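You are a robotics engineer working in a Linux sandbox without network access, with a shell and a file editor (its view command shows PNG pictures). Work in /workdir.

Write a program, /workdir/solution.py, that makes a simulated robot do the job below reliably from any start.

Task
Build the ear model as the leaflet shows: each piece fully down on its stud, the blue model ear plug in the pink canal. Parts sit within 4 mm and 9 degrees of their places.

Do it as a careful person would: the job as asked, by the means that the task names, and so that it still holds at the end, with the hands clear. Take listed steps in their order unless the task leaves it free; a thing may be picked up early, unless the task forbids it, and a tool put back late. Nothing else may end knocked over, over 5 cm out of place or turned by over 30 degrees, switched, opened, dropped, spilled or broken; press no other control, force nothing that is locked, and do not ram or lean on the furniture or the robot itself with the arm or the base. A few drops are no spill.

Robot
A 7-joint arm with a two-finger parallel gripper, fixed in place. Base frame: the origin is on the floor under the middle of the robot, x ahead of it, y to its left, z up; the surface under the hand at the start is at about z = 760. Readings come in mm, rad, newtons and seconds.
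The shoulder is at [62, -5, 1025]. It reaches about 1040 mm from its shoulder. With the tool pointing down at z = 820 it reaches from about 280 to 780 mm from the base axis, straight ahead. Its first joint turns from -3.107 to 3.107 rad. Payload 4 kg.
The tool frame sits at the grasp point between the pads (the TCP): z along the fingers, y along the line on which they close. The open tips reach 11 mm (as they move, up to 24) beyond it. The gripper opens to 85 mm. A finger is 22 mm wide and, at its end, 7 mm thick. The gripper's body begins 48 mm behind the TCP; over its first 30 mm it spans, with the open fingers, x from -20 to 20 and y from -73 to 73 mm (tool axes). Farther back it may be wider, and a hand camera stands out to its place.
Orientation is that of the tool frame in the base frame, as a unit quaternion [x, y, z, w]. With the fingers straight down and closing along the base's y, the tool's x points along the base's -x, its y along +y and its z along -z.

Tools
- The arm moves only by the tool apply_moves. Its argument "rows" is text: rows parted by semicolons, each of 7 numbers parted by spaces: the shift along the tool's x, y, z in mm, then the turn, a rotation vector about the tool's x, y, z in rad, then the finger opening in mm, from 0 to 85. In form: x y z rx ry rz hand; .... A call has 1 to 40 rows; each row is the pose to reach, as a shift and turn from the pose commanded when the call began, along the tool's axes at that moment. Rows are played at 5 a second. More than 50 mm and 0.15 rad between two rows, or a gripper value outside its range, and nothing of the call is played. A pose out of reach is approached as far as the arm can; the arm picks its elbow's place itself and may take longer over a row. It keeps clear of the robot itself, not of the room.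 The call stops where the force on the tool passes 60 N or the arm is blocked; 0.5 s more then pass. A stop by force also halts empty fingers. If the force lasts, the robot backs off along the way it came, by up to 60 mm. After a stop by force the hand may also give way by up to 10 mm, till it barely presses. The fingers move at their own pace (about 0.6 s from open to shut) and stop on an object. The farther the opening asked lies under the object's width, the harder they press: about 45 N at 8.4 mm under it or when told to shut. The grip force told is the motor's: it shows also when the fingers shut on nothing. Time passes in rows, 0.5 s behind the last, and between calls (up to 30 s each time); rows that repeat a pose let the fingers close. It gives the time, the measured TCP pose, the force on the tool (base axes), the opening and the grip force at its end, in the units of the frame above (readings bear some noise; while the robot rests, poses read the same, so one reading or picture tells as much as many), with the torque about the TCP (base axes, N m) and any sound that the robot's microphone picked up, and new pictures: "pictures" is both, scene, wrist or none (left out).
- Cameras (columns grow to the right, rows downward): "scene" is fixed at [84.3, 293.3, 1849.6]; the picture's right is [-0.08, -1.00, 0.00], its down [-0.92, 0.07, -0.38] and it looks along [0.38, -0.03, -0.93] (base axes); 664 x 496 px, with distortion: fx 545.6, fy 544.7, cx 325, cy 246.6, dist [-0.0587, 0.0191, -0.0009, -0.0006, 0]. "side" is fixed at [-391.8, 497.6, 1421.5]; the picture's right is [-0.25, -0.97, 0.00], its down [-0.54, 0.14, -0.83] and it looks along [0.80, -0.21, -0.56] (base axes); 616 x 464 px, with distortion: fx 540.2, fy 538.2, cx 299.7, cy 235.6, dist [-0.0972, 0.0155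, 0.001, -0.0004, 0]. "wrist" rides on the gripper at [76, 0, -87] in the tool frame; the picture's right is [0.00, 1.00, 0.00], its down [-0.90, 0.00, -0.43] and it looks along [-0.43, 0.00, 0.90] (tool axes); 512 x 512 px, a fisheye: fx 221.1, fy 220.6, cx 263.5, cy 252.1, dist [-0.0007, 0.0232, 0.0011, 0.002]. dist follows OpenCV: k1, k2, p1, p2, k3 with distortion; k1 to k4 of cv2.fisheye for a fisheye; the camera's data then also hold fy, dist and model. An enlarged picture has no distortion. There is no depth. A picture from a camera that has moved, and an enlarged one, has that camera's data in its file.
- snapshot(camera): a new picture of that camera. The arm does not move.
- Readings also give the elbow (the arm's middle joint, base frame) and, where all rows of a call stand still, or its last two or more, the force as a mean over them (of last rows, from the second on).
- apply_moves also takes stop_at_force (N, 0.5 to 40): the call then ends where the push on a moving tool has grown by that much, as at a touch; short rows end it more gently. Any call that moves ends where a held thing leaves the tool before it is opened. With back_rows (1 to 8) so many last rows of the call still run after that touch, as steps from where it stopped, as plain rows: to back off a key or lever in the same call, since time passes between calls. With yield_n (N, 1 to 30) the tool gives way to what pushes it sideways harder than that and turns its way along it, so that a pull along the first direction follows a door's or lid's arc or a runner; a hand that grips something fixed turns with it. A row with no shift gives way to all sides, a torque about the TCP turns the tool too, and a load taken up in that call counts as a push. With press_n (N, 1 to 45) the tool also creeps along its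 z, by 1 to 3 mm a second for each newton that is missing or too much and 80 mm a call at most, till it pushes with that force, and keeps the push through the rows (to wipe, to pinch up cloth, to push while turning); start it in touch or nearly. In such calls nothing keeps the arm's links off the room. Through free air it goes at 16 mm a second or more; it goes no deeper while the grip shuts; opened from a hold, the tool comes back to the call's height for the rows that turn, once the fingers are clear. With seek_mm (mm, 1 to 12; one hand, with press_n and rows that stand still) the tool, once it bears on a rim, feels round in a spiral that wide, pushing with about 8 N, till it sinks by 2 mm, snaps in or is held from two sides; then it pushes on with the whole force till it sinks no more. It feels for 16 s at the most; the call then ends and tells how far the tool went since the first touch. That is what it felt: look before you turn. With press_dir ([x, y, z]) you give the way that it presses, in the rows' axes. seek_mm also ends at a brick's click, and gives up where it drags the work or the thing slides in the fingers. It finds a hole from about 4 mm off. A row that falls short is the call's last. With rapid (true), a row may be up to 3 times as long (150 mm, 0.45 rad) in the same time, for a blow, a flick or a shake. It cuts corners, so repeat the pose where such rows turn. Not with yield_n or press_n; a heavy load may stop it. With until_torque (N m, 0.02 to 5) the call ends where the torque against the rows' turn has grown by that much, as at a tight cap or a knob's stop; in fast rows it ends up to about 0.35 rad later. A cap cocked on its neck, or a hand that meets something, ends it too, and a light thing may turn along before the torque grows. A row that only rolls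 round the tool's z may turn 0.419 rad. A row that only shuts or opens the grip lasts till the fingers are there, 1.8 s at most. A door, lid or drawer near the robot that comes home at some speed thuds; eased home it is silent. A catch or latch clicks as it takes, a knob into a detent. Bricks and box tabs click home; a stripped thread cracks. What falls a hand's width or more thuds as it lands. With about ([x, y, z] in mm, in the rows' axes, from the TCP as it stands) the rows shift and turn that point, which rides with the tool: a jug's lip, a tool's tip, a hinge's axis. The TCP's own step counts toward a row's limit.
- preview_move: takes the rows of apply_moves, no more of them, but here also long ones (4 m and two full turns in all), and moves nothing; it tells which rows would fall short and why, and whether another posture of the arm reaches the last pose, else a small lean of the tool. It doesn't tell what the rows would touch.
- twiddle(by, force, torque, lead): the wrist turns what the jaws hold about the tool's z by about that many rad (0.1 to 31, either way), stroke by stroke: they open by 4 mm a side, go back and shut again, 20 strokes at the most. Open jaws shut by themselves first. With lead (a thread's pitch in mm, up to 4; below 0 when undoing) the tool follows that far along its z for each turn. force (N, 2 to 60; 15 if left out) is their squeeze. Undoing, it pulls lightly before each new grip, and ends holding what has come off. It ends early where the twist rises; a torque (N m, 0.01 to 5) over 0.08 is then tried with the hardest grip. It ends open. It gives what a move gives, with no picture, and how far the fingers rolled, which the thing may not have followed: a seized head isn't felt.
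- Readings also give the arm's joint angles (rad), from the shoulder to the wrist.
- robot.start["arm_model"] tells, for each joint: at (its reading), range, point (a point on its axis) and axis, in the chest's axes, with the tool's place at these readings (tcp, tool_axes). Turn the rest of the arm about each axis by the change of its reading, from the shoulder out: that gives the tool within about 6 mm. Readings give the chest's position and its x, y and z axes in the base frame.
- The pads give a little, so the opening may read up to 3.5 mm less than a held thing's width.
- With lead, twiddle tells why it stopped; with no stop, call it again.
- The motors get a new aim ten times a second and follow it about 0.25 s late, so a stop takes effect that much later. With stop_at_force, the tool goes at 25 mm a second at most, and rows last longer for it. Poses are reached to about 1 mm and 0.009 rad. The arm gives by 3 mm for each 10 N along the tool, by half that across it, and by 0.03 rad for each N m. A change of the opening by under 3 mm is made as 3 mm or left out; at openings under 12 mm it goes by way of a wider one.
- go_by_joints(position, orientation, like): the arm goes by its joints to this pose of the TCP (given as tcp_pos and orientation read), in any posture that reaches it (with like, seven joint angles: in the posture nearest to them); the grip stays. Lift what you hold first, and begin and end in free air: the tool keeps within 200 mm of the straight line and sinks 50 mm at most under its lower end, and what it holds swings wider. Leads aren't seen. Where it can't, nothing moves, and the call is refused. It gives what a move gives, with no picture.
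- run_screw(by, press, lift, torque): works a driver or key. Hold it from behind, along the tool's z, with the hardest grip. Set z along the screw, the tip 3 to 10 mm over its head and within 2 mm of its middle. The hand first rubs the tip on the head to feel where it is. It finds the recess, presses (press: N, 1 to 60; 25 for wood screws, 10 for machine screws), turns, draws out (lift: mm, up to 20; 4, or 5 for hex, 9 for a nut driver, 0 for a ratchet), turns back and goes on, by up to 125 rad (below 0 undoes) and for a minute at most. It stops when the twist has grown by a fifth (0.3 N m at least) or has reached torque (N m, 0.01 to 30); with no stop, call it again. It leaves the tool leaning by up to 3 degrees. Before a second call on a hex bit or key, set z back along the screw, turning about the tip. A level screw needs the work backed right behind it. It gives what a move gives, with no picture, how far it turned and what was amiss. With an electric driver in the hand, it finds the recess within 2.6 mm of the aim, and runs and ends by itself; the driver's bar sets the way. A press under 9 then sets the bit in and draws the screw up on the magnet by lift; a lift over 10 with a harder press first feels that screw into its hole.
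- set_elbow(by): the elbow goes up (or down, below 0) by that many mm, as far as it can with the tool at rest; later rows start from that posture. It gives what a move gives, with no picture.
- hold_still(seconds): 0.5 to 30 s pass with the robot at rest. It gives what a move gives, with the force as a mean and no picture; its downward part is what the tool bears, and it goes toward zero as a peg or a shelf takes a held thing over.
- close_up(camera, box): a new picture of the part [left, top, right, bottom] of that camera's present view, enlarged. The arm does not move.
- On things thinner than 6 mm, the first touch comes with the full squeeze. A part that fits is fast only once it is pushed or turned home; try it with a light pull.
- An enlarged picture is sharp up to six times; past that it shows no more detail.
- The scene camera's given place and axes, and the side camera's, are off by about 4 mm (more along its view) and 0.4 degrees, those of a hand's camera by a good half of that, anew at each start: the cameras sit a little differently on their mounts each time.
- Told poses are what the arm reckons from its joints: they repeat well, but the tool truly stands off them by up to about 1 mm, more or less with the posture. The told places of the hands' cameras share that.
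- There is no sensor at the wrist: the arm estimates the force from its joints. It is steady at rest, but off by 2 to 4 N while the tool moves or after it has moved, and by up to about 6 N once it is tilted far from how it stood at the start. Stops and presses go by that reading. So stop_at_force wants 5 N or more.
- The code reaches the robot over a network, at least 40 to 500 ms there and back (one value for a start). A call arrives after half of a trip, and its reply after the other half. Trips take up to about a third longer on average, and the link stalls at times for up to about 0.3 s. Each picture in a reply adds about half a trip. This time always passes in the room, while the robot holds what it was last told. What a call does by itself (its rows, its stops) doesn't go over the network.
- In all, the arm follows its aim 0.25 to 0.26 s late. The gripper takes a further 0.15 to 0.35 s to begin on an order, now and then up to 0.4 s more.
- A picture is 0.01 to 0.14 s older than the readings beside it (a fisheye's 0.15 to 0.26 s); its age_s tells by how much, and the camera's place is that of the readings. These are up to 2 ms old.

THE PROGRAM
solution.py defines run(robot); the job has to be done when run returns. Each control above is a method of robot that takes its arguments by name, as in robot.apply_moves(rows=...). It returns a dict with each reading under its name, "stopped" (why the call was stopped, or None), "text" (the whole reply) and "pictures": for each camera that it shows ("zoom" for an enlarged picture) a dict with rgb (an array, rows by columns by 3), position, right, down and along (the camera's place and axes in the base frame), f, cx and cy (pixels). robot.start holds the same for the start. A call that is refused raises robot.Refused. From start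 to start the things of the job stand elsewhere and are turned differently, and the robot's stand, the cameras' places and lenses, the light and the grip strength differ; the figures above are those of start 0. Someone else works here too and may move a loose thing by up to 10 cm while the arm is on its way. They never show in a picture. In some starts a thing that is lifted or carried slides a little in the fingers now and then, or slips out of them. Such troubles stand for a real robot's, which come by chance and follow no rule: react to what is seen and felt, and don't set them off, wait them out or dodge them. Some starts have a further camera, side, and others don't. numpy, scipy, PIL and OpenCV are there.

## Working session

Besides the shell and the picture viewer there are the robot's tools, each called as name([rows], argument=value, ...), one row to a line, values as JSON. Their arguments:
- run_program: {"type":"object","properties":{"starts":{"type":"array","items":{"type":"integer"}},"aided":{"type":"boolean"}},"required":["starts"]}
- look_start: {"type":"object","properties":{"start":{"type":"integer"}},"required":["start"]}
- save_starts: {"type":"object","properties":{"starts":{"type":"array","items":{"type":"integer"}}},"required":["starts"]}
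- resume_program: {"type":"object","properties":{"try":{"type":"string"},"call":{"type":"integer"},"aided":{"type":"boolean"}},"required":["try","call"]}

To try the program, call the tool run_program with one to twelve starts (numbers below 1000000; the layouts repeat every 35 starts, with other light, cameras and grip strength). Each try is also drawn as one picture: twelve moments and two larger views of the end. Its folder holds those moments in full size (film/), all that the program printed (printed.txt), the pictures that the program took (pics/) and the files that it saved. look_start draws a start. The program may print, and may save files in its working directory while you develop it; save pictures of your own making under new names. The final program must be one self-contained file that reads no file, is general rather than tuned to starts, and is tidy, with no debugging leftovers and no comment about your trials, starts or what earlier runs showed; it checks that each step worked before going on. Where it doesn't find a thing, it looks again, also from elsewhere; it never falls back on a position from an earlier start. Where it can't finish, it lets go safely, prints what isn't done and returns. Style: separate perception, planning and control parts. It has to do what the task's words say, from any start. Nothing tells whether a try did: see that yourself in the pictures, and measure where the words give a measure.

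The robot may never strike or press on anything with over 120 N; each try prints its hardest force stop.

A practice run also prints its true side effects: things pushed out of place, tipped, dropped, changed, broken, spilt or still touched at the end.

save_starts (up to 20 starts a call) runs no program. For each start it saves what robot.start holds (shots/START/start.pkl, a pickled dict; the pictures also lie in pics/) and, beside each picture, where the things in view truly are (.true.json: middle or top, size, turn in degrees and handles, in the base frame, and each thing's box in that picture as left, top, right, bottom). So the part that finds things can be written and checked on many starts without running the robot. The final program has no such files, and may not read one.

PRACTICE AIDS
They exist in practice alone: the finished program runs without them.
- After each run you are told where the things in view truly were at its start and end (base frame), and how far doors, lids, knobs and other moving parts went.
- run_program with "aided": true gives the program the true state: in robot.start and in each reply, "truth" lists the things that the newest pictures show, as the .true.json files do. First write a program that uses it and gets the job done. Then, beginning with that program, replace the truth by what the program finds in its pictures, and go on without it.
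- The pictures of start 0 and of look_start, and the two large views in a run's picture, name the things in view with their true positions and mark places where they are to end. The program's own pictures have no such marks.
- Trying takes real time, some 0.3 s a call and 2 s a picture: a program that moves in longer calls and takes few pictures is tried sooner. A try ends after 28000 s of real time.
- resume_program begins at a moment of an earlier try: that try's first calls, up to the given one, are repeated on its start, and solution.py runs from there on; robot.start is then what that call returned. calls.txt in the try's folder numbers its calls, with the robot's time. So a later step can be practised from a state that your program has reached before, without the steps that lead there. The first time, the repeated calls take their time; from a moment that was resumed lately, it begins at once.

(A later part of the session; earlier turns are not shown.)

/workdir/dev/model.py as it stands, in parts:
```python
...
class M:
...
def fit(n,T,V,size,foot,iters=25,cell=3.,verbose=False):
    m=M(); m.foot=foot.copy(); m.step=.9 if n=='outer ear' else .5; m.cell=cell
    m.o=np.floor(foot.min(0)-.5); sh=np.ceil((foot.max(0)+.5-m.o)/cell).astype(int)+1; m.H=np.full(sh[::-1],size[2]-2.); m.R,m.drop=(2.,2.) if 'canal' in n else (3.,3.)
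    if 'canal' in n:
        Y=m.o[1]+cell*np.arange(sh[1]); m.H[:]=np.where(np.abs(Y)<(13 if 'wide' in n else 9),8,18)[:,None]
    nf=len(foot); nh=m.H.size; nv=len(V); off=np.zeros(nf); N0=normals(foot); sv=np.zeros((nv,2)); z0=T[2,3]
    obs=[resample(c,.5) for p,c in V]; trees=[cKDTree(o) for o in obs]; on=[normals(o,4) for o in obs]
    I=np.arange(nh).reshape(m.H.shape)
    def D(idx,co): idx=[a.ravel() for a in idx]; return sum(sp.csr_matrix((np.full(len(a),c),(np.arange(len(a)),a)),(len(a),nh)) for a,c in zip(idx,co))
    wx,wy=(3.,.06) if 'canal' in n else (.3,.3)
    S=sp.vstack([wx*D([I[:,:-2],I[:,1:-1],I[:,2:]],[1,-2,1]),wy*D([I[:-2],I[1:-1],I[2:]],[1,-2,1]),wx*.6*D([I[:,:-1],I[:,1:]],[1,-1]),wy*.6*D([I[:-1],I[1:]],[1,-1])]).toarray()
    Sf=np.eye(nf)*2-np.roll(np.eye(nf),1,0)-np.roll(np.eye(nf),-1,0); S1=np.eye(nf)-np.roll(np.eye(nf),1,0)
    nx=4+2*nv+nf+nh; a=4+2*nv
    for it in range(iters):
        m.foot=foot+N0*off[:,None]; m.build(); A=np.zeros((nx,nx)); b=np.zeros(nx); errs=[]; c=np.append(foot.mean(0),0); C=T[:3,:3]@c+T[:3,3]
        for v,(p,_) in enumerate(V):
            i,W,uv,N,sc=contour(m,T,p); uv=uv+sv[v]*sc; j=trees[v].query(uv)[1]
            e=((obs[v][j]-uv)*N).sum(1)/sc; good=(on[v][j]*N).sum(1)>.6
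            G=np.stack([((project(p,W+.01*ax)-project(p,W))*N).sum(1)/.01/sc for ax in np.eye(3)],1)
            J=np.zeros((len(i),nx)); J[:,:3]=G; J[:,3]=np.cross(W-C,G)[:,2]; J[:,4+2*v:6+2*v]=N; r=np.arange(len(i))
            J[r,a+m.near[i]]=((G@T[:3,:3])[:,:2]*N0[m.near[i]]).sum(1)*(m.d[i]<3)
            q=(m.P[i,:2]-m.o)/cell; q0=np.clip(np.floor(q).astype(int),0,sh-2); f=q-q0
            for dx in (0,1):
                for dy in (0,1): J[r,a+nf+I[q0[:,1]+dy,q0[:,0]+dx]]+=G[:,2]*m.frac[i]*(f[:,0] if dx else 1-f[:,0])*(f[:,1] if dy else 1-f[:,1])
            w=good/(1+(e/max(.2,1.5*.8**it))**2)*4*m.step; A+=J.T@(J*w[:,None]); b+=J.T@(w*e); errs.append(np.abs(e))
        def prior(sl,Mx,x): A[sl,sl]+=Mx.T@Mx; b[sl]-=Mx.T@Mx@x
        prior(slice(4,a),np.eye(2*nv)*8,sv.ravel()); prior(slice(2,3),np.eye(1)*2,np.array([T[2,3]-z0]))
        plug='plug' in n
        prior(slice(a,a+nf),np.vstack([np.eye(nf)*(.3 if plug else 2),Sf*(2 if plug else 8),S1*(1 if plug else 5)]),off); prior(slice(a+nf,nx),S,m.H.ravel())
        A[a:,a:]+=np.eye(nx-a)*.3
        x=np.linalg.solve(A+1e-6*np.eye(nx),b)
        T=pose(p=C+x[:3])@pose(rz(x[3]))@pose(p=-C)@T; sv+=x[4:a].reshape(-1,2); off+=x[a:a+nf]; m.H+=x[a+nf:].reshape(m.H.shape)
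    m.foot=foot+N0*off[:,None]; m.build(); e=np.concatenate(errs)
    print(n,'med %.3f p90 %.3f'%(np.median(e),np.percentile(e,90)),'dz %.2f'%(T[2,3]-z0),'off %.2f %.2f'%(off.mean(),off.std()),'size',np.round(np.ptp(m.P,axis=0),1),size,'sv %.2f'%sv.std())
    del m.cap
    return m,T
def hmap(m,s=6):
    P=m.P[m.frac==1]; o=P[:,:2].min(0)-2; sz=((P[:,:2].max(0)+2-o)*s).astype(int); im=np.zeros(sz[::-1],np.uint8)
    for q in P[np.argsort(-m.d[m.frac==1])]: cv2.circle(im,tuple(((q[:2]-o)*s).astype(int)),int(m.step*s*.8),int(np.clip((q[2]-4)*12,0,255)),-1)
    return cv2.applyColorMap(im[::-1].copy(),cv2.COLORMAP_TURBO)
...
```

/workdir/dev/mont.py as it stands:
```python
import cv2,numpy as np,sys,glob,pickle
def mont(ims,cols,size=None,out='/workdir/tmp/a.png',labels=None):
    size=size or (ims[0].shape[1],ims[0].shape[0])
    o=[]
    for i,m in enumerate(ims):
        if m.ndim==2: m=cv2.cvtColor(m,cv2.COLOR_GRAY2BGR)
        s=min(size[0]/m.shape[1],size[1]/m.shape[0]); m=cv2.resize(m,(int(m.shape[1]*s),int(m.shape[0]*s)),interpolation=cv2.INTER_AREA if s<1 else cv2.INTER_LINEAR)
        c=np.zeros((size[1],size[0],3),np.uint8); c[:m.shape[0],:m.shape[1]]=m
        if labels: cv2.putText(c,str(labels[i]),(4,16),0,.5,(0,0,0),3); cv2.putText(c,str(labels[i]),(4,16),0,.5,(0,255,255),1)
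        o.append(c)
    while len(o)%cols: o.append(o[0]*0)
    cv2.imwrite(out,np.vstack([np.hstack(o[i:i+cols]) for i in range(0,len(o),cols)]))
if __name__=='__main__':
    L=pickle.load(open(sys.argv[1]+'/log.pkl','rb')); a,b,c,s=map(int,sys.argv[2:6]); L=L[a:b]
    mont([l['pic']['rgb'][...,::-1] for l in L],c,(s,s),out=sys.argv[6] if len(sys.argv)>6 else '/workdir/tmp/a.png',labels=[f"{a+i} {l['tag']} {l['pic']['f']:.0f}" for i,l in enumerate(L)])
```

View /workdir/tmp/a.png

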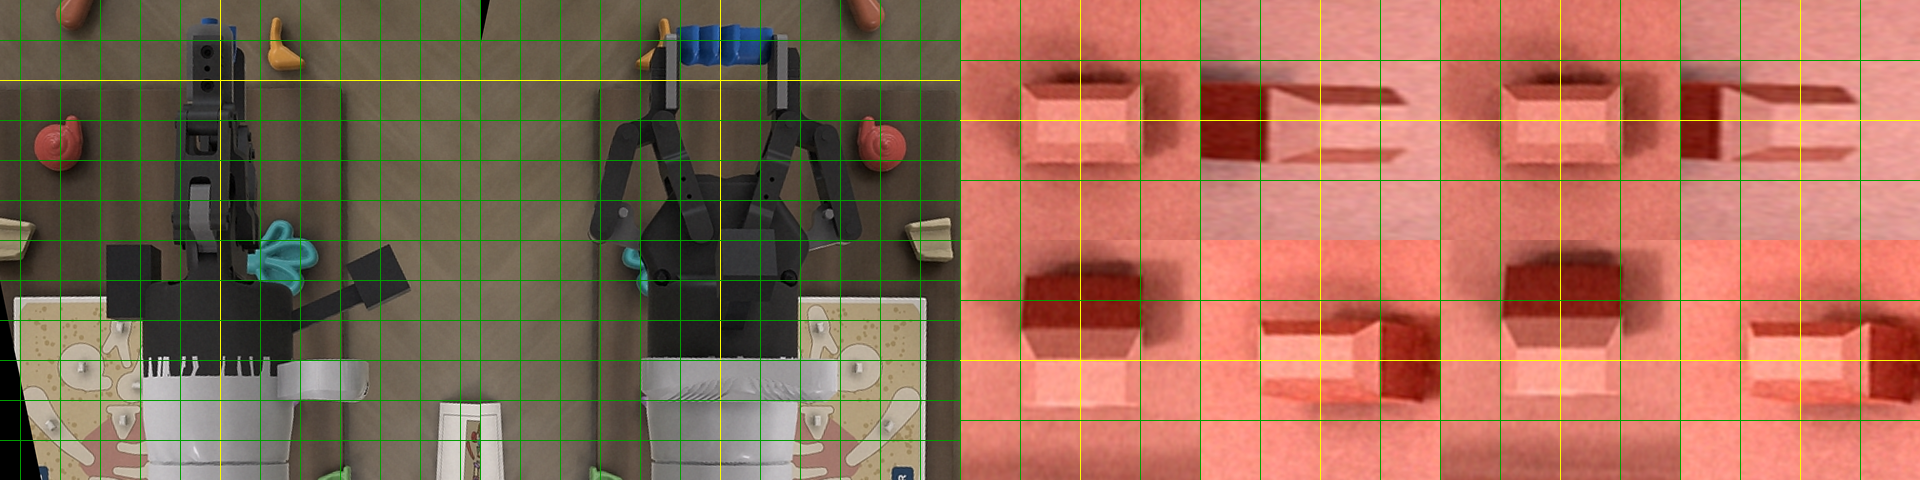

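```bash
mkdir -p /workdir/dev/src; cd /workdir; cat > dev/src/10_geometry.py <<'E'
"""Builds the ear model: finds each piece, grips it and seats it on its stud.

Parts of this file: geometry helpers, descriptions of the kit and the hand,
perception, planning, control, and the job itself. Units are mm, rad and N.
Poses are 4 x 4 matrices in the robot's base frame unless said otherwise.
"""
import itertools
import string
from dataclasses import dataclass
from functools import cached_property

import cv2
import numpy as np
from scipy import ndimage
from scipy.optimize import least_squares
from scipy.spatial import ConvexHull, cKDTree
from scipy.spatial.transform import Rotation

# ======================================================================
# Geometry helpers
# ======================================================================

DEG = np.pi / 180
UP = np.array([0.0, 0.0, 1.0])


def pose(rotation=np.eye(3), position=(0, 0, 0)):
    matrix = np.eye(4)
    matrix[:3, :3] = rotation
    matrix[:3, 3] = position
    return matrix


def shift(x=0.0, y=0.0, z=0.0):
    return pose(position=(x, y, z))


def turn(x=0.0, y=0.0, z=0.0):
    """The pose that turns by this rotation vector."""
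    return pose(cv2.Rodrigues(np.array([x, y, z], float))[0])


def twist(vector):
    """The pose made of a shift (first three numbers) and a turn (last three)."""
    return shift(*vector[:3]) @ turn(*vector[3:])


def inverse(frame):
    return pose(frame[:3, :3].T, -frame[:3, :3].T @ frame[:3, 3])


def apply(frame, points):
    return np.asarray(points) @ frame[:3, :3].T + frame[:3, 3]


def rotation_vector(frame):
    return Rotation.from_matrix(frame[:3, :3]).as_rotvec()


def difference(first, second):
    """Distance and angle between two poses."""
    relative = inverse(first) @ second
    return np.linalg.norm(relative[:3, 3]), np.linalg.norm(rotation_vector(relative))


def tilt_of(frame):
    return np.arccos(np.clip(frame[2, 2], -1, 1))


def yaw_of(frame):
    return np.arctan2(frame[1, 0] - frame[0, 1], frame[0, 0] + frame[1, 1])


def unit(vectors):
    return vectors / (np.linalg.norm(vectors, axis=-1, keepdims=True) + 1e-12)


def wrap(angle):
    return (angle + np.pi) % (2 * np.pi) - np.pi


def turn_onto(source, target):
    """The shortest turn that brings one direction onto another."""
    axis = np.cross(source, target)
    angle = np.arctan2(np.linalg.norm(axis), np.dot(source, target))
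    if np.linalg.norm(axis) < 1e-9:
        axis = np.cross(source, np.roll(source, 1) * (1, -1, 2))
    return turn(*unit(axis) * angle)


def with_height(points, z=0.0):
    return np.column_stack([points, np.broadcast_to(z, len(points))])


def resample(polygon, step):
    """Evenly spaced points round a closed polygon."""
    closed = np.vstack([polygon, polygon[:1]])
    length = np.r_[0, np.cumsum(np.linalg.norm(np.diff(closed, axis=0), axis=1))]
    at = np.linspace(0, length[-1], max(8, int(length[-1] / step)), endpoint=False)
    return np.column_stack([np.interp(at, length, closed[:, k]) for k in (0, 1)])


def outward_normals(polygon, span=1):
    tangent = np.roll(polygon, -span, 0) - np.roll(polygon, span, 0)
    following = np.roll(polygon, -1, 0)
    area = np.sum(polygon[:, 0] * following[:, 1] - polygon[:, 1] * following[:, 0])
    return unit(tangent[:, ::-1] * (1, -1)) * np.sign(area)


def rectangle(x0, y0, x1, y1):
    return np.array([(x0, y0), (x1, y0), (x1, y1), (x0, y1)], float)


def polygon_from(text):
    return np.array(text.replace(',', ' ').split(), float).reshape(-1, 2)


def sample(image, pixels):
    """Image values at fractional (column, row) places, given as a 2-D array."""
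    pixels = pixels.astype(np.float32)
    return cv2.remap(image, pixels[..., 0], pixels[..., 1], cv2.INTER_LINEAR,
                     borderMode=cv2.BORDER_REPLICATE)


def disc(radius):
    size = 2 * max(1, int(round(radius))) + 1
    return cv2.getStructuringElement(cv2.MORPH_ELLIPSE, (size, size))


def largest_contour(mask):
    contours = cv2.findContours(mask.astype(np.uint8), cv2.RETR_EXTERNAL,
                                cv2.CHAIN_APPROX_NONE)[0]
    return max(contours, key=len)[:, 0].astype(float)
E
cat > dev/src/30_view.py <<'E'


# ======================================================================
# Perception: pictures, and fitting a model to the edges in them
# ======================================================================

def told_pose(picture):
    """A camera's pose as its picture gives it."""
    u, _, vt = np.linalg.svd(np.column_stack([picture[k] for k in ('right', 'down', 'along')]))
    return pose(u @ vt, picture['position'])


class View:
    """A picture with its camera, and the hand as it stood when it was taken."""

    def __init__(self, picture, camera=None, tool=None, gap=None):
        self.picture = picture
        self.rgb = picture['rgb']
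        self.camera = told_pose(picture) if camera is None else camera
        self.tool, self.gap = tool, gap
        self.focal = np.array([picture['f'], picture.get('fy', picture['f'])])
        self.centre = np.array([picture['cx'], picture['cy']])
        self.size = np.array(self.rgb.shape[1::-1])

    def project(self, points):
        local = (np.atleast_2d(points) - self.camera[:3, 3]) @ self.camera[:3, :3]
        model = self.picture.get('model')
        if model == 'fisheye':
            radius = np.hypot(local[:, 0], local[:, 1]) + 1e-9
            angle = np.arctan2(radius, local[:, 2])
            bent = angle * np.polyval([*self.picture['dist'][3::-1], 1], angle ** 2)
            plane = local[:, :2] * (bent / radius)[:, None]
        else:
            plane = local[:, :2] / np.maximum(local[:, 2:], 1e-3)
            if model:
                k1, k2 = self.picture['dist'][:2]
                square = np.minimum((plane ** 2).sum(1, keepdims=True), 1.0)
                plane = plane * (1 + k1 * square + k2 * square ** 2)
        return plane * self.focal + self.centre

    def rays(self, pixels):
        """Directions of sight of an enlarged picture's pixels."""
        return unit(with_height((pixels - self.centre) / self.focal, 1.0) @ self.camera[:3, :3].T)

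    def scale(self, point):
        """Pixels to the mm at this point of an enlarged picture."""
        return self.focal[0] / max((point - self.camera[:3, 3]) @ self.camera[:3, 2], 1.0)

    def contains(self, pixels, margin=2):
        return ((pixels > margin) & (pixels < self.size - 1 - margin)).all(-1)

    def hidden(self, points):
        """Which points lie behind the hand."""
        if self.tool is None:
            return np.zeros(len(points), bool)
        to_tool = inverse(self.tool)
        origin = apply(to_tool, self.camera[:3, 3])
        way = apply(to_tool, points) - origin
        way[np.abs(way) < 1e-9] = 1e-9
        hidden = np.zeros(len(points), bool)
        for low, high in gripper_boxes(self.gap):
            first, second = (low - 0.5 - origin) / way, (high + 0.5 - origin) / way
            enter = np.minimum(first, second).max(1)
            hidden |= (enter < np.maximum(first, second).min(1)) & (enter > 0) & (enter < 1.01)
        return hidden

    def flatten(self, frame, half_size, cell):
        """The plane z = 0 of a frame as a top view (rows along y), and its valid cells."""
        xs, ys = (np.arange(-h, h + cell / 2, cell) for h in half_size)
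        grid = np.stack(np.meshgrid(xs, ys), -1)
        points = apply(frame, with_height(grid.reshape(-1, 2)))
        pixels = self.project(points).reshape(grid.shape)
        valid = self.contains(pixels) & ~self.hidden(points).reshape(grid.shape[:2])
        return sample(self.rgb, pixels), valid

    @cached_property
    def colour(self):
        return log_colour(cv2.GaussianBlur(self.rgb.astype(np.float32), (0, 0), 0.9))

    @cached_property
    def colour_bins(self):
        index = (self.colour - (2.0, -1.3, -1.2)) / (0.15, 0.04, 0.05)
        index = np.clip(index, 0, np.array(COLOUR_BINS) - 1).astype(int)
        return np.ravel_multi_index(np.moveaxis(index, -1, 0), COLOUR_BINS)

    def likeness(self, inside, outside):
        """For each pixel, how much more its colour is like one region than like another."""
        shares = []
        for region in (inside, outside):
            counts = np.bincount(self.colour_bins[region], minlength=np.prod(COLOUR_BINS))
            counts = counts.reshape(COLOUR_BINS).astype(np.float32) / max(region.sum(), 1)
            shares.append(ndimage.gaussian_filter(counts, 0.8) + 1e-6)
        return (shares[0] / (shares[0] + shares[1])).ravel()[self.colour_bins]


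COLOUR_BINS = (25, 68, 64)


def log_colour(rgb):
    """Brightness, red against green and green against blue, as logarithms."""
    red, green, blue = np.moveaxis(np.log(np.asarray(rgb, np.float32) + 10), -1, 0)
    return np.stack([(red + green + blue) / 3, red - green, green - blue], -1)


@dataclass
class Matches:
    """Model points, each with the plane through a camera in which it was seen."""
    points: np.ndarray
    normals: np.ndarray
    levels: np.ndarray
    weights: np.ndarray

    @classmethod
    def seen(cls, view, points, pixels, directions, weights):
        along = directions[:, ::-1] * (-1, 1)
        normals = unit(np.cross(view.rays(pixels + along), view.rays(pixels)))
        return cls(points, normals, normals @ view.camera[:3, 3], weights)

    @classmethod
    def joined(cls, parts):
        return cls(*(np.concatenate(field) for field in zip(*(vars(p).values() for p in parts))))

    def misses(self, frame):
        return (apply(frame, self.points) * self.normals).sum(1) - self.levels


@dataclass
class Prior:
    """An expected pose, with the spread of shifts and turns along the given axes."""
    frame: np.ndarray
    spread: tuple
    axes: np.ndarray


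def solve_pose(frame, matches, tolerance, prior):
    """The pose that puts the model points into their planes; stray ones count little."""
    firmness = np.kron(np.eye(2), prior.axes.T) / np.array(prior.spread)[:, None]
    for _ in range(3):
        miss = matches.misses(frame)
        arms = matches.points @ frame[:3, :3].T
        slopes = np.hstack([matches.normals, np.cross(arms, matches.normals)])
        weights = matches.weights / (1 + (miss / tolerance) ** 2) ** 2 / tolerance ** 2 / 4
        away = np.r_[frame[:3, 3] - prior.frame[:3, 3],
                     rotation_vector(frame @ inverse(prior.frame))]
        step = -np.linalg.solve(slopes.T @ (slopes * weights[:, None]) + firmness.T @ firmness,
                                slopes.T @ (weights * miss) + firmness.T @ firmness @ away)
        frame = pose(turn(*step[3:])[:3, :3] @ frame[:3, :3], frame[:3, 3] + step[:3])
    return frame


def profiles(image, pixels, directions, offsets):
    """Image values along short lines through the pixels, smoothed across the lines."""
    lines = pixels[:, None] + directions[:, None] * offsets[:, None]
    across = directions[:, None, ::-1] * (-1, 1)
    return sum(sample(image, lines + across * k) for k in (-1.2, 0, 1.2)) / 3


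def peaks(scores, offsets):
    """Place and height of the highest score in each row, between the samples."""
    best = np.clip(scores.argmax(1), 1, len(offsets) - 2)
    left, top, right = (scores[np.arange(len(best)), best + k] for k in (-1, 0, 1))
    fraction = np.clip(0.5 * (left - right) / np.minimum(left - 2 * top + right, -1e-9), -1, 1)
    return offsets[best] + fraction * (offsets[1] - offsets[0]), top, best


def silhouette(piece, frame, view):
    """A piece's outline in a picture: its model points, their pixels, outward directions."""
    pixels = view.project(apply(frame, piece.surface))
    cell = 1.15 * piece.spacing * view.scale(frame[:3, 3])
    corner = pixels.min(0) - 3 * cell
    cells = np.minimum(np.round((pixels - corner) / cell), 600).astype(int)
    mask = np.zeros(cells.max(0)[::-1] + 4, np.uint8)
    mask[cells[:, 1], cells[:, 0]] = 1
    border = ndimage.gaussian_filter1d(largest_contour(mask), 1.5, axis=0, mode='wrap')
    directions = outward_normals(border)
    outer = np.flatnonzero(cv2.erode(mask, np.ones((5, 5)))[cells[:, 1], cells[:, 0]] == 0)
    chosen = outer[cKDTree(pixels[outer]).query((border + 2 * directions) * cell + corner)[1]]
    return piece.surface[chosen], pixels[chosen], directions


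def filled(view, outline):
    return cv2.fillPoly(np.zeros(view.size[::-1], np.uint8), [np.round(outline).astype(np.int32)], 1)


def hand_mask(view, point):
    """The pixels where the hand stands in front of things as far away as the point."""
    coarse = np.stack(np.meshgrid(*(np.arange(2, n, 4.0) for n in view.size)), -1)
    reach = np.linalg.norm(point - view.camera[:3, 3]) + 40
    hidden = view.hidden(view.camera[:3, 3] + reach * view.rays(coarse.reshape(-1, 2)))
    hidden = hidden.reshape(coarse.shape[:2]).astype(np.uint8)
    return cv2.resize(hidden, tuple(map(int, view.size)), interpolation=cv2.INTER_NEAREST) > 0


def piece_likeness(piece, frame, view, doubt):
    """Likeness to the piece of each pixel, learnt in and round its expected outline."""
    scale = view.scale(frame[:3, 3])
    mask = filled(view, silhouette(piece, frame, view)[1])
    depth = (cv2.distanceTransform(mask, cv2.DIST_L2, 3)
             - cv2.distanceTransform(1 - mask, cv2.DIST_L2, 3)) / scale
    inside = (depth > min(doubt, 2.0)) & ~hand_mask(view, frame[:3, 3])
    return view.likeness(inside, (depth < -doubt) & (depth > -doubt - 7))


def match_edges(piece, frame, view, likeness, reach):
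    """Matches a piece's outline with the colour edges within this many mm of it."""
    points, pixels, directions = silhouette(piece, frame, view)
    keep = view.contains(pixels, 4) & ~view.hidden(apply(frame, points))
    if not keep.any():
        return Matches(*np.zeros((2, 0, 3)), *np.zeros((2, 0)))
    points, pixels, directions = points[keep], pixels[keep], directions[keep]
    scale = view.scale(frame[:3, 3])
    side = max(3, int(round(1.0 * scale / 0.7)))
    count = int(reach * scale / 0.7) + 2
    offsets = 0.7 * np.arange(-count - side, count + side + 1)
    total = np.cumsum(profiles(likeness, pixels, directions, offsets), 1)
    drop = (2 * total[:, side:-side] - total[:, :-2 * side] - total[:, 2 * side:]) / side
    colours = profiles(view.colour, pixels, directions, offsets) * (1.0, 2.0, 2.0)
    change = np.linalg.norm(colours[:, 2:] - colours[:, :-2], axis=2)[:, side - 1:1 - side]
    offsets = offsets[side:-side]
    nearness = np.exp(-0.5 * (offsets / (reach * scale)) ** 2)
    found, _, best = peaks(change * np.maximum(drop + 0.15, 0.03) * nearness, offsets)
    rows = np.arange(len(best))
    weights = np.clip(1.5 * drop[rows, best] + 0.3, 0, 1) * np.clip(change[rows, best] / 0.05 - 0.3, 0, 1)
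    return Matches.seen(view, points, pixels + directions * found[:, None], directions, weights)


def fit_edges(piece, frame, views, prior, reaches=(2.5, 1.5, 1.0, 0.8)):
    """Refines a piece's pose; also gives, per view, the share of its outline that fits."""
    for number, reach in enumerate(reaches):
        if number % 2 == 0:
            likenesses = [piece_likeness(piece, frame, view, 0.5 * reach) for view in views]
        parts = [match_edges(piece, frame, view, likeness, reach)
                 for view, likeness in zip(views, likenesses)]
        frame = solve_pose(frame, Matches.joined(parts), 0.45 * reach, prior)
    shares = [np.sum(p.weights * np.exp(-(p.misses(frame) / 0.55) ** 2)) / max(len(p.weights), 40)
              for p in parts]
    return frame, np.array(shares)
E
cat > dev/src/25_hand.py <<'E'


# ======================================================================
# The hand, in the tool frame
# ======================================================================

FULL_GAP = 85.0
PAD_HALF_WIDTH = 11.0
PAD_LENGTH = 37.5
POINTING_DOWN = pose(np.diag([-1.0, 1.0, -1.0]))
CAMERA_MOUNT = pose(np.array([[0, -0.9027, -0.4303], [1, 0, 0], [0, -0.4303, 0.9027]]),
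                    (75.65, 0, -86.9))
WRIST_BOXES = np.array([
    [(60, -16, -116), (97, 16, -80)],       # camera
    [(-57, -18, -121), (-30, 18, -81)],     # cable block
    [(30, -49, -161), (77, 49, -138)],      # wrist's sensor head
    [(-46, -46, -370), (46, 46, -100)],     # flange and wrist
], float)


def tip_reach(gap):
    """How far the finger tips stand beyond the TCP; they swing on links."""
    return np.sqrt(57.15 ** 2 - (gap / 2 - 5.3) ** 2) - 32.7


def gripper_boxes(gap):
    """Low and high corners of both pads, pad holders and knuckles, and of the palm."""
    inner, tip = gap / 2, tip_reach(gap)
    right = np.array([
        [(-PAD_HALF_WIDTH, inner, tip - PAD_LENGTH), (PAD_HALF_WIDTH, inner + 7, tip)],
        [(-7.5, inner + 7, tip - 45), (7.5, inner + 13.5, tip - 6)],
        [(-18, inner + 0.5, tip - 70), (18, inner + 32, tip - 39)],
    ])
    left = right * (1, -1, 1)
    left[:, :, 1] = left[:, ::-1, 1]
    return np.vstack([right, left, [[(-20, -73, -100), (20, 73, -48)]]])
E
cat > dev/model2.py <<'E'
import sys; sys.path.insert(0,'/workdir/dev')
import model as md, pickle, numpy as np
from mont import mont
S={}
for f in ('10_geometry','25_hand','30_view'): exec(open(f'/workdir/dev/src/{f}.py').read(),S)
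D=pickle.load(open('tmp/seg.pkl','rb')); R=pickle.load(open('tmp/models.pkl','rb')); OUT=pickle.load(open('tmp/outlines.pkl','rb'))
class P: pass
R2={}; ims=[]
for n,(T0,V,size) in D.items():
    m,T=R[n]; foot=m['foot']
    if 'plug' in n:
        f=pickle.load(open('tmp/plugfoot.pkl','rb')); f=np.c_[-f[:,1],f[:,0]]
        f=md.resample(md.ndi.gaussian_filter1d(f,2,axis=0,mode='wrap'),.6); g=md.resample(f,.05)*[1,-1]
        f=(f+g[md.cKDTree(g).query(f)[1]])/2; f+=.05*md.normals(f)
        c=(foot.min(0)+foot.max(0))/2; foot=f+c
        print('plug diff',md.cKDTree(md.resample(m['foot'],.05)).query(foot)[0].mean())
    else:
        foot=md.resample(OUT[n],.8 if n!='outer ear' else 2); foot=foot-.75*md.normals(foot)
    for rep in range(2):
        p=P(); p.surface=m['P']; p.spacing=m['step']; V2=[]
        for pic,c in V:
            v=S['View'](pic); lk=S['piece_likeness'](p,T,v,1.5)
            store={}
            def seen(view,points,pixels,directions,weights): store['x']=(pixels,directions,weights)
            old=S['Matches'].seen; S['Matches'].seen=seen; S['match_edges'](p,T,v,lk,3 if rep==0 else 1.5); S['Matches'].seen=old
            px,dr,w=store['x']; V2.append((pic,(px[w>.5],dr[w>.5])))
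        mm,T=md.fit(n,T,V2,size,foot,cell=5. if n=='outer ear' else 2. if ('canal' in n or 'plug' in n) else 3.); m=mm.__dict__
    R2[n]=(m,T); ims.append(md.hmap(mm))
pickle.dump(R2,open('tmp/models2.pkl','wb')); mont(ims,6,(250,250))
E
python3 - <<'E'
s=open('/workdir/dev/model.py').read()
s=s.replace("obs=[resample(c,.5) for p,c in V]; trees=[cKDTree(o) for o in obs]; on=[normals(o,4) for o in obs]","obs=[c[0] for p,c in V]; trees=[cKDTree(o) for o in obs]; on=[c[1] for p,c in V]")
s=s.replace("good=(on[v][j]*N).sum(1)>.6","good=((on[v][j]*N).sum(1)>.6)&(np.abs(((obs[v][j]-uv)*N[:,::-1]*[1,-1]).sum(1))<1.2*sc)")
s=s.replace("plug='plug' in n","plug=False")
s=s.replace("m.H+=x[a+nf:].reshape(m.H.shape)","m.H+=x[a+nf:].reshape(m.H.shape); m.H=np.minimum(m.H,size[2]+(.3 if 'canal' in n else 1))")
s=s.replace("m.R,m.drop=(2.,2.) if","m.R,m.drop=(1.,1.) if")
open('/workdir/dev/model.py','w').write(s)
E
rm tmp/a.png; export OMP_NUM_THREADS=1; time python3 dev/model2.py
```

```text
anvil bone med 0.059 p90 0.273 dz 0.06 off -0.04 0.02 size [30.2 41.7 16.8] [30.0, 42.0, 18.0] sv 0.09
anvil bone med 0.057 p90 0.274 dz 0.00 off -0.04 0.02 size [30.2 41.7 16.8] [30.0, 42.0, 18.0] sv 0.09
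balance organ med 0.067 p90 0.210 dz -0.01 off 0.00 0.04 size [60.  64.8 20. ] [60.0, 65.0, 20.0] sv 0.11
balance organ med 0.065 p90 0.199 dz -0.00 off 0.00 0.04 size [60.  64.8 20. ] [60.0, 65.0, 20.0] sv 0.10
cochlea med 0.062 p90 0.189 dz 0.00 off 0.06 0.04 size [38.6 43.5 24.2] [38.0, 43.0, 25.0] sv 0.10
cochlea med 0.061 p90 0.180 dz 0.00 off 0.06 0.04 size [38.6 43.5 24.3] [38.0, 43.0, 25.0] sv 0.10
eardrum med 0.058 p90 0.172 dz -0.06 off 0.00 0.03 size [19.8 44.9 17.2] [20.0, 45.0, 17.0] sv 0.12
eardrum med 0.054 p90 0.152 dz 0.01 off 0.00 0.03 size [19.8 44.9 17.2] [20.0, 45.0, 17.0] sv 0.13
hammer bone med 0.057 p90 0.157 dz 0.00 off -0.01 0.03 size [18.3 45.7 18.6] [18.0, 46.0, 18.0] sv 0.09
hammer bone med 0.056 p90 0.154 dz -0.00 off -0.01 0.03 size [18.3 45.7 18.7] [18.0, 46.0, 18.0] sv 0.09
plug diff 0.1989814618108614
model ear plug med 0.059 p90 0.184 dz 0.12 off -0.04 0.03 size [48.2 22.  18.1] [48.0, 22.0, 19.0] sv 0.09
model ear plug med 0.057 p90 0.183 dz -0.01 off -0.04 0.03 size [48.2 22.  18.1] [48.0, 22.0, 19.0] sv 0.09
narrow canal piece med 0.136 p90 0.569 dz -0.02 off -0.02 0.12 size [34.9 35.3 18.3] [35.0, 35.0, 18.0] sv 0.10
narrow canal piece med 0.133 p90 0.538 dz -0.00 off -0.02 0.13 size [34.9 35.3 18.3] [35.0, 35.0, 18.0] sv 0.10
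nerve med 0.075 p90 0.184 dz -0.01 off -0.01 0.04 size [51.2 24.2 17.4] [51.0, 24.0, 17.0] sv 0.12
nerve med 0.073 p90 0.180 dz 0.00 off -0.01 0.04 size [51.2 24.2 17.3] [51.0, 24.0, 17.0] sv 0.12
outer ear med 0.094 p90 0.535 dz 0.06 off -0.11 0.05 size [ 53.3 129.3  24. ] [53.0, 129.0, 23.0] sv 0.09
outer ear med 0.091 p90 0.500 dz -0.00 off -0.11 0.06 size [ 53.3 129.3  24. ] [53.0, 129.0, 23.0] sv 0.09
stirrup bone med 0.051 p90 0.157 dz -0.02 off 0.00 0.02 size [27.  27.1 16.1] [27.0, 27.0, 16.0] sv 0.09
stirrup bone med 0.051 p90 0.155 dz 0.00 off 0.00 0.02 size [27.  27.1 16.1] [27.0, 27.0, 16.0] sv 0.09
throat tube med 0.049 p90 0.139 dz 0.02 off -0.06 0.04 size [64.5 60.6 18.8] [65.0, 61.0, 18.0] sv 0.09
throat tube med 0.047 p90 0.136 dz 0.00 off -0.06 0.04 size [64.5 60.6 18.8] [65.0, 61.0, 18.0] sv 0.09
wide canal piece med 0.077 p90 0.307 dz -0.07 off -0.02 0.05 size [52.1 41.9 18.3] [52.0, 42.0, 18.0] sv 0.11
wide canal piece med 0.077 p90 0.302 dz -0.00 off -0.02 0.05 size [52.1 41.9 18.3] [52.0, 42.0, 18.0] sv 0.10
real	1m27.664s
user	1m26.159s
sys	0m0.912s
```

View /workdir/tmp/a.png

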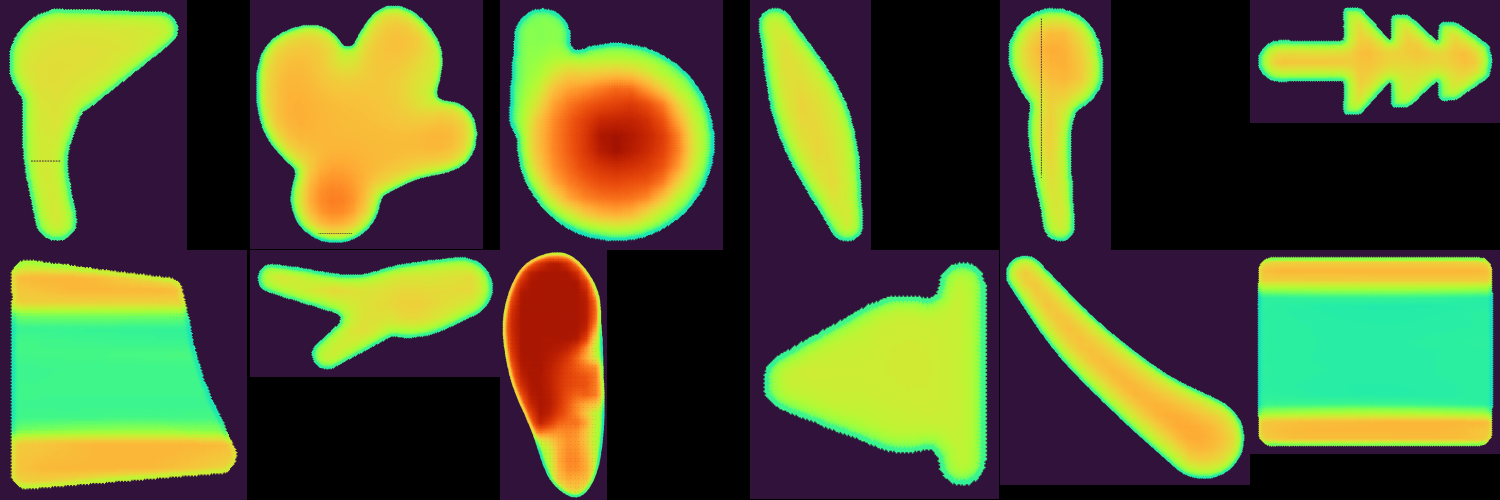

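```bash
cd /workdir && ls -la . dev dev/src tmp runs && cat dev/src/10_geometry.py dev/src/25_hand.py
```

```text
.:
total 36
drwxr-xr-x  8 agent agent 4096 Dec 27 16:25 .
drwxr-xr-x 22 root  root  4096 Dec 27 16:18 ..
drwxr-xr-x  4 agent agent 4096 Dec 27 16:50 dev
drwxr-xr-x  2 agent agent 4096 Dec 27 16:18 pics
drwxr-xr-x  8 agent agent 4096 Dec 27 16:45 runs
drwxr-xr-x 37 agent agent 4096 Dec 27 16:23 shots
-rw-r--r--  1 agent agent 2162 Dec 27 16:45 solution.py
drwxr-xr-x  3 agent agent 4096 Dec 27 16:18 start0
drwxr-xr-x  2 agent agent 4096 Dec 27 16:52 tmp

dev:
total 56
drwxr-xr-x 4 agent agent 4096 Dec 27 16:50 .
drwxr-xr-x 8 agent agent 4096 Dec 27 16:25 ..
drwxr-xr-x 2 agent agent 4096 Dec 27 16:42 __pycache__
-rw-r--r-- 1 agent agent 3474 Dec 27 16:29 ba.py
-rw-r--r-- 1 agent agent 3393 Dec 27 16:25 lib0.py
-rw-r--r-- 1 agent agent 6862 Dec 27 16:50 model.py
-rw-r--r-- 1 agent agent 1666 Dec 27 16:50 model2.py
-rw-r--r-- 1 agent agent 1087 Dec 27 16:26 mont.py
-rw-r--r-- 1 agent agent 1116 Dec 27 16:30 mosaic.py
-rw-r--r-- 1 agent agent  755 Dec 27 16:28 ortho.py
-rw-r--r-- 1 agent agent 2499 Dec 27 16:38 outl.py
-rw-r--r-- 1 agent agent 3241 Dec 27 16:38 seg.py
drwxr-xr-x 2 agent agent 4096 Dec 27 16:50 src

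dev/src:
total 32
drwxr-xr-x 2 agent agent  4096 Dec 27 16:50 .
drwxr-xr-x 4 agent agent  4096 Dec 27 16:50 ..
-rw-r--r-- 1 agent agent  4110 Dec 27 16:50 10_geometry.py
-rw-r--r-- 1 agent agent  1396 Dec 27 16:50 25_hand.py
-rw-r--r-- 1 agent agent 11343 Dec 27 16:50 30_view.py

runs:
total 32
drwxr-xr-x 8 agent agent 4096 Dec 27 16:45 .
drwxr-xr-x 8 agent agent 4096 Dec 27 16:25 ..
drwxr-xr-x 4 agent agent 4096 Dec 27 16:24 003_start0
drwxr-xr-x 4 agent agent 4096 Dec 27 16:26 004_start9
drwxr-xr-x 4 agent agent 4096 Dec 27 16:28 005_start14
drwxr-xr-x 4 agent agent 4096 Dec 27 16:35 006_start14
drwxr-xr-x 4 agent agent 4096 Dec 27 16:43 007_start14
drwxr-xr-x 4 agent agent 4096 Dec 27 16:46 008_start14

tmp:
total 178936
drwxr-xr-x 2 agent agent      4096 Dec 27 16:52 .
drwxr-xr-x 8 agent agent      4096 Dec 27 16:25 ..
-rw-r--r-- 1 agent agent    400516 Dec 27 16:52 a.png
-rw-r--r-- 1 agent agent   2406598 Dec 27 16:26 b.png
-rw-r--r-- 1 agent agent  14949374 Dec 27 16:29 ba.pkl
-rw-r--r-- 1 agent agent      1196 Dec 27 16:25 lay.py
-rw-r--r-- 1 agent agent   2802428 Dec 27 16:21 m0.png
-rw-r--r-- 1 agent agent   3060036 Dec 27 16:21 m1.png
-rw-r--r-- 1 agent agent   3026753 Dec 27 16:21 m2.png
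-rw-r--r-- 1 agent agent  10083486 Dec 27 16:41 models.pkl
-rw-r--r-- 1 agent agent  10084510 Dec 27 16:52 models2.pkl
-rw-r--r-- 1 agent agent   6928450 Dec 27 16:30 mosaic.png
-rw-r--r-- 1 agent agent   6953916 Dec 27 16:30 mosaic5.png
-rw-r--r-- 1 agent agent    255113 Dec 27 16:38 outlines.pkl
-rw-r--r-- 1 agent agent     22074 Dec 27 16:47 plugfoot.pkl
-rw-r--r-- 1 agent agent 122216407 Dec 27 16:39 seg.pkl
-rw-r--r-- 1 agent agent      2176 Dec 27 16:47 v.py
"""Builds the ear model: finds each piece, grips it and seats it on its stud.

Parts of this file: geometry helpers, descriptions of the kit and the hand,
perception, planning, control, and the job itself. Units are mm, rad and N.
Poses are 4 x 4 matrices in the robot's base frame unless said otherwise.
"""
import itertools
import string
from dataclasses import dataclass
from functools import cached_property

import cv2
import numpy as np
from scipy import ndimage
from scipy.optimize import least_squares
from scipy.spatial import ConvexHull, cKDTree
from scipy.spatial.transform import Rotation

# ======================================================================
# Geometry helpers
# ======================================================================

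DEG = np.pi / 180
UP = np.array([0.0, 0.0, 1.0])


def pose(rotation=np.eye(3), position=(0, 0, 0)):
    matrix = np.eye(4)
    matrix[:3, :3] = rotation
    matrix[:3, 3] = position
    return matrix


def shift(x=0.0, y=0.0, z=0.0):
    return pose(position=(x, y, z))


def turn(x=0.0, y=0.0, z=0.0):
    """The pose that turns by this rotation vector."""
    return pose(cv2.Rodrigues(np.array([x, y, z], float))[0])


def twist(vector):
    """The pose made of a shift (first three numbers) and a turn (last three)."""
    return shift(*vector[:3]) @ turn(*vector[3:])


def inverse(frame):
    return pose(frame[:3, :3].T, -frame[:3, :3].T @ frame[:3, 3])


def apply(frame, points):
    return np.asarray(points) @ frame[:3, :3].T + frame[:3, 3]


def rotation_vector(frame):
    return Rotation.from_matrix(frame[:3, :3]).as_rotvec()


def difference(first, second):
    """Distance and angle between two poses."""
    relative = inverse(first) @ second
    return np.linalg.norm(relative[:3, 3]), np.linalg.norm(rotation_vector(relative))


def tilt_of(frame):
    return np.arccos(np.clip(frame[2, 2], -1, 1))


def yaw_of(frame):
    return np.arctan2(frame[1, 0] - frame[0, 1], frame[0, 0] + frame[1, 1])


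def unit(vectors):
    return vectors / (np.linalg.norm(vectors, axis=-1, keepdims=True) + 1e-12)


def wrap(angle):
    return (angle + np.pi) % (2 * np.pi) - np.pi


def turn_onto(source, target):
    """The shortest turn that brings one direction onto another."""
    axis = np.cross(source, target)
    angle = np.arctan2(np.linalg.norm(axis), np.dot(source, target))
    if np.linalg.norm(axis) < 1e-9:
        axis = np.cross(source, np.roll(source, 1) * (1, -1, 2))
    return turn(*unit(axis) * angle)


def with_height(points, z=0.0):
    return np.column_stack([points, np.broadcast_to(z, len(points))])


def resample(polygon, step):
    """Evenly spaced points round a closed polygon."""
    closed = np.vstack([polygon, polygon[:1]])
    length = np.r_[0, np.cumsum(np.linalg.norm(np.diff(closed, axis=0), axis=1))]
    at = np.linspace(0, length[-1], max(8, int(length[-1] / step)), endpoint=False)
    return np.column_stack([np.interp(at, length, closed[:, k]) for k in (0, 1)])


def outward_normals(polygon, span=1):
    tangent = np.roll(polygon, -span, 0) - np.roll(polygon, span, 0)
    following = np.roll(polygon, -1, 0)
    area = np.sum(polygon[:, 0] * following[:, 1] - polygon[:, 1] * following[:, 0])
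    return unit(tangent[:, ::-1] * (1, -1)) * np.sign(area)


def rectangle(x0, y0, x1, y1):
    return np.array([(x0, y0), (x1, y0), (x1, y1), (x0, y1)], float)


def polygon_from(text):
    return np.array(text.replace(',', ' ').split(), float).reshape(-1, 2)


def sample(image, pixels):
    """Image values at fractional (column, row) places, given as a 2-D array."""
    pixels = pixels.astype(np.float32)
    return cv2.remap(image, pixels[..., 0], pixels[..., 1], cv2.INTER_LINEAR,
                     borderMode=cv2.BORDER_REPLICATE)


def disc(radius):
    size = 2 * max(1, int(round(radius))) + 1
    return cv2.getStructuringElement(cv2.MORPH_ELLIPSE, (size, size))


def largest_contour(mask):
    contours = cv2.findContours(mask.astype(np.uint8), cv2.RETR_EXTERNAL,
                                cv2.CHAIN_APPROX_NONE)[0]
    return max(contours, key=len)[:, 0].astype(float)


# ======================================================================
# The hand, in the tool frame
# ======================================================================

FULL_GAP = 85.0
PAD_HALF_WIDTH = 11.0
PAD_LENGTH = 37.5
POINTING_DOWN = pose(np.diag([-1.0, 1.0, -1.0]))
CAMERA_MOUNT = pose(np.array([[0, -0.9027, -0.4303], [1, 0, 0], [0, -0.4303, 0.9027]]),
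                    (75.65, 0, -86.9))
WRIST_BOXES = np.array([
    [(60, -16, -116), (97, 16, -80)],       # camera
    [(-57, -18, -121), (-30, 18, -81)],     # cable block
    [(30, -49, -161), (77, 49, -138)],      # wrist's sensor head
    [(-46, -46, -370), (46, 46, -100)],     # flange and wrist
], float)


def tip_reach(gap):
    """How far the finger tips stand beyond the TCP; they swing on links."""
    return np.sqrt(57.15 ** 2 - (gap / 2 - 5.3) ** 2) - 32.7


def gripper_boxes(gap):
    """Low and high corners of both pads, pad holders and knuckles, and of the palm."""
    inner, tip = gap / 2, tip_reach(gap)
    right = np.array([
        [(-PAD_HALF_WIDTH, inner, tip - PAD_LENGTH), (PAD_HALF_WIDTH, inner + 7, tip)],
        [(-7.5, inner + 7, tip - 45), (7.5, inner + 13.5, tip - 6)],
        [(-18, inner + 0.5, tip - 70), (18, inner + 32, tip - 39)],
    ])
    left = right * (1, -1, 1)
    left[:, :, 1] = left[:, ::-1, 1]
    return np.vstack([right, left, [[(-20, -73, -100), (20, 73, -48)]]])
```

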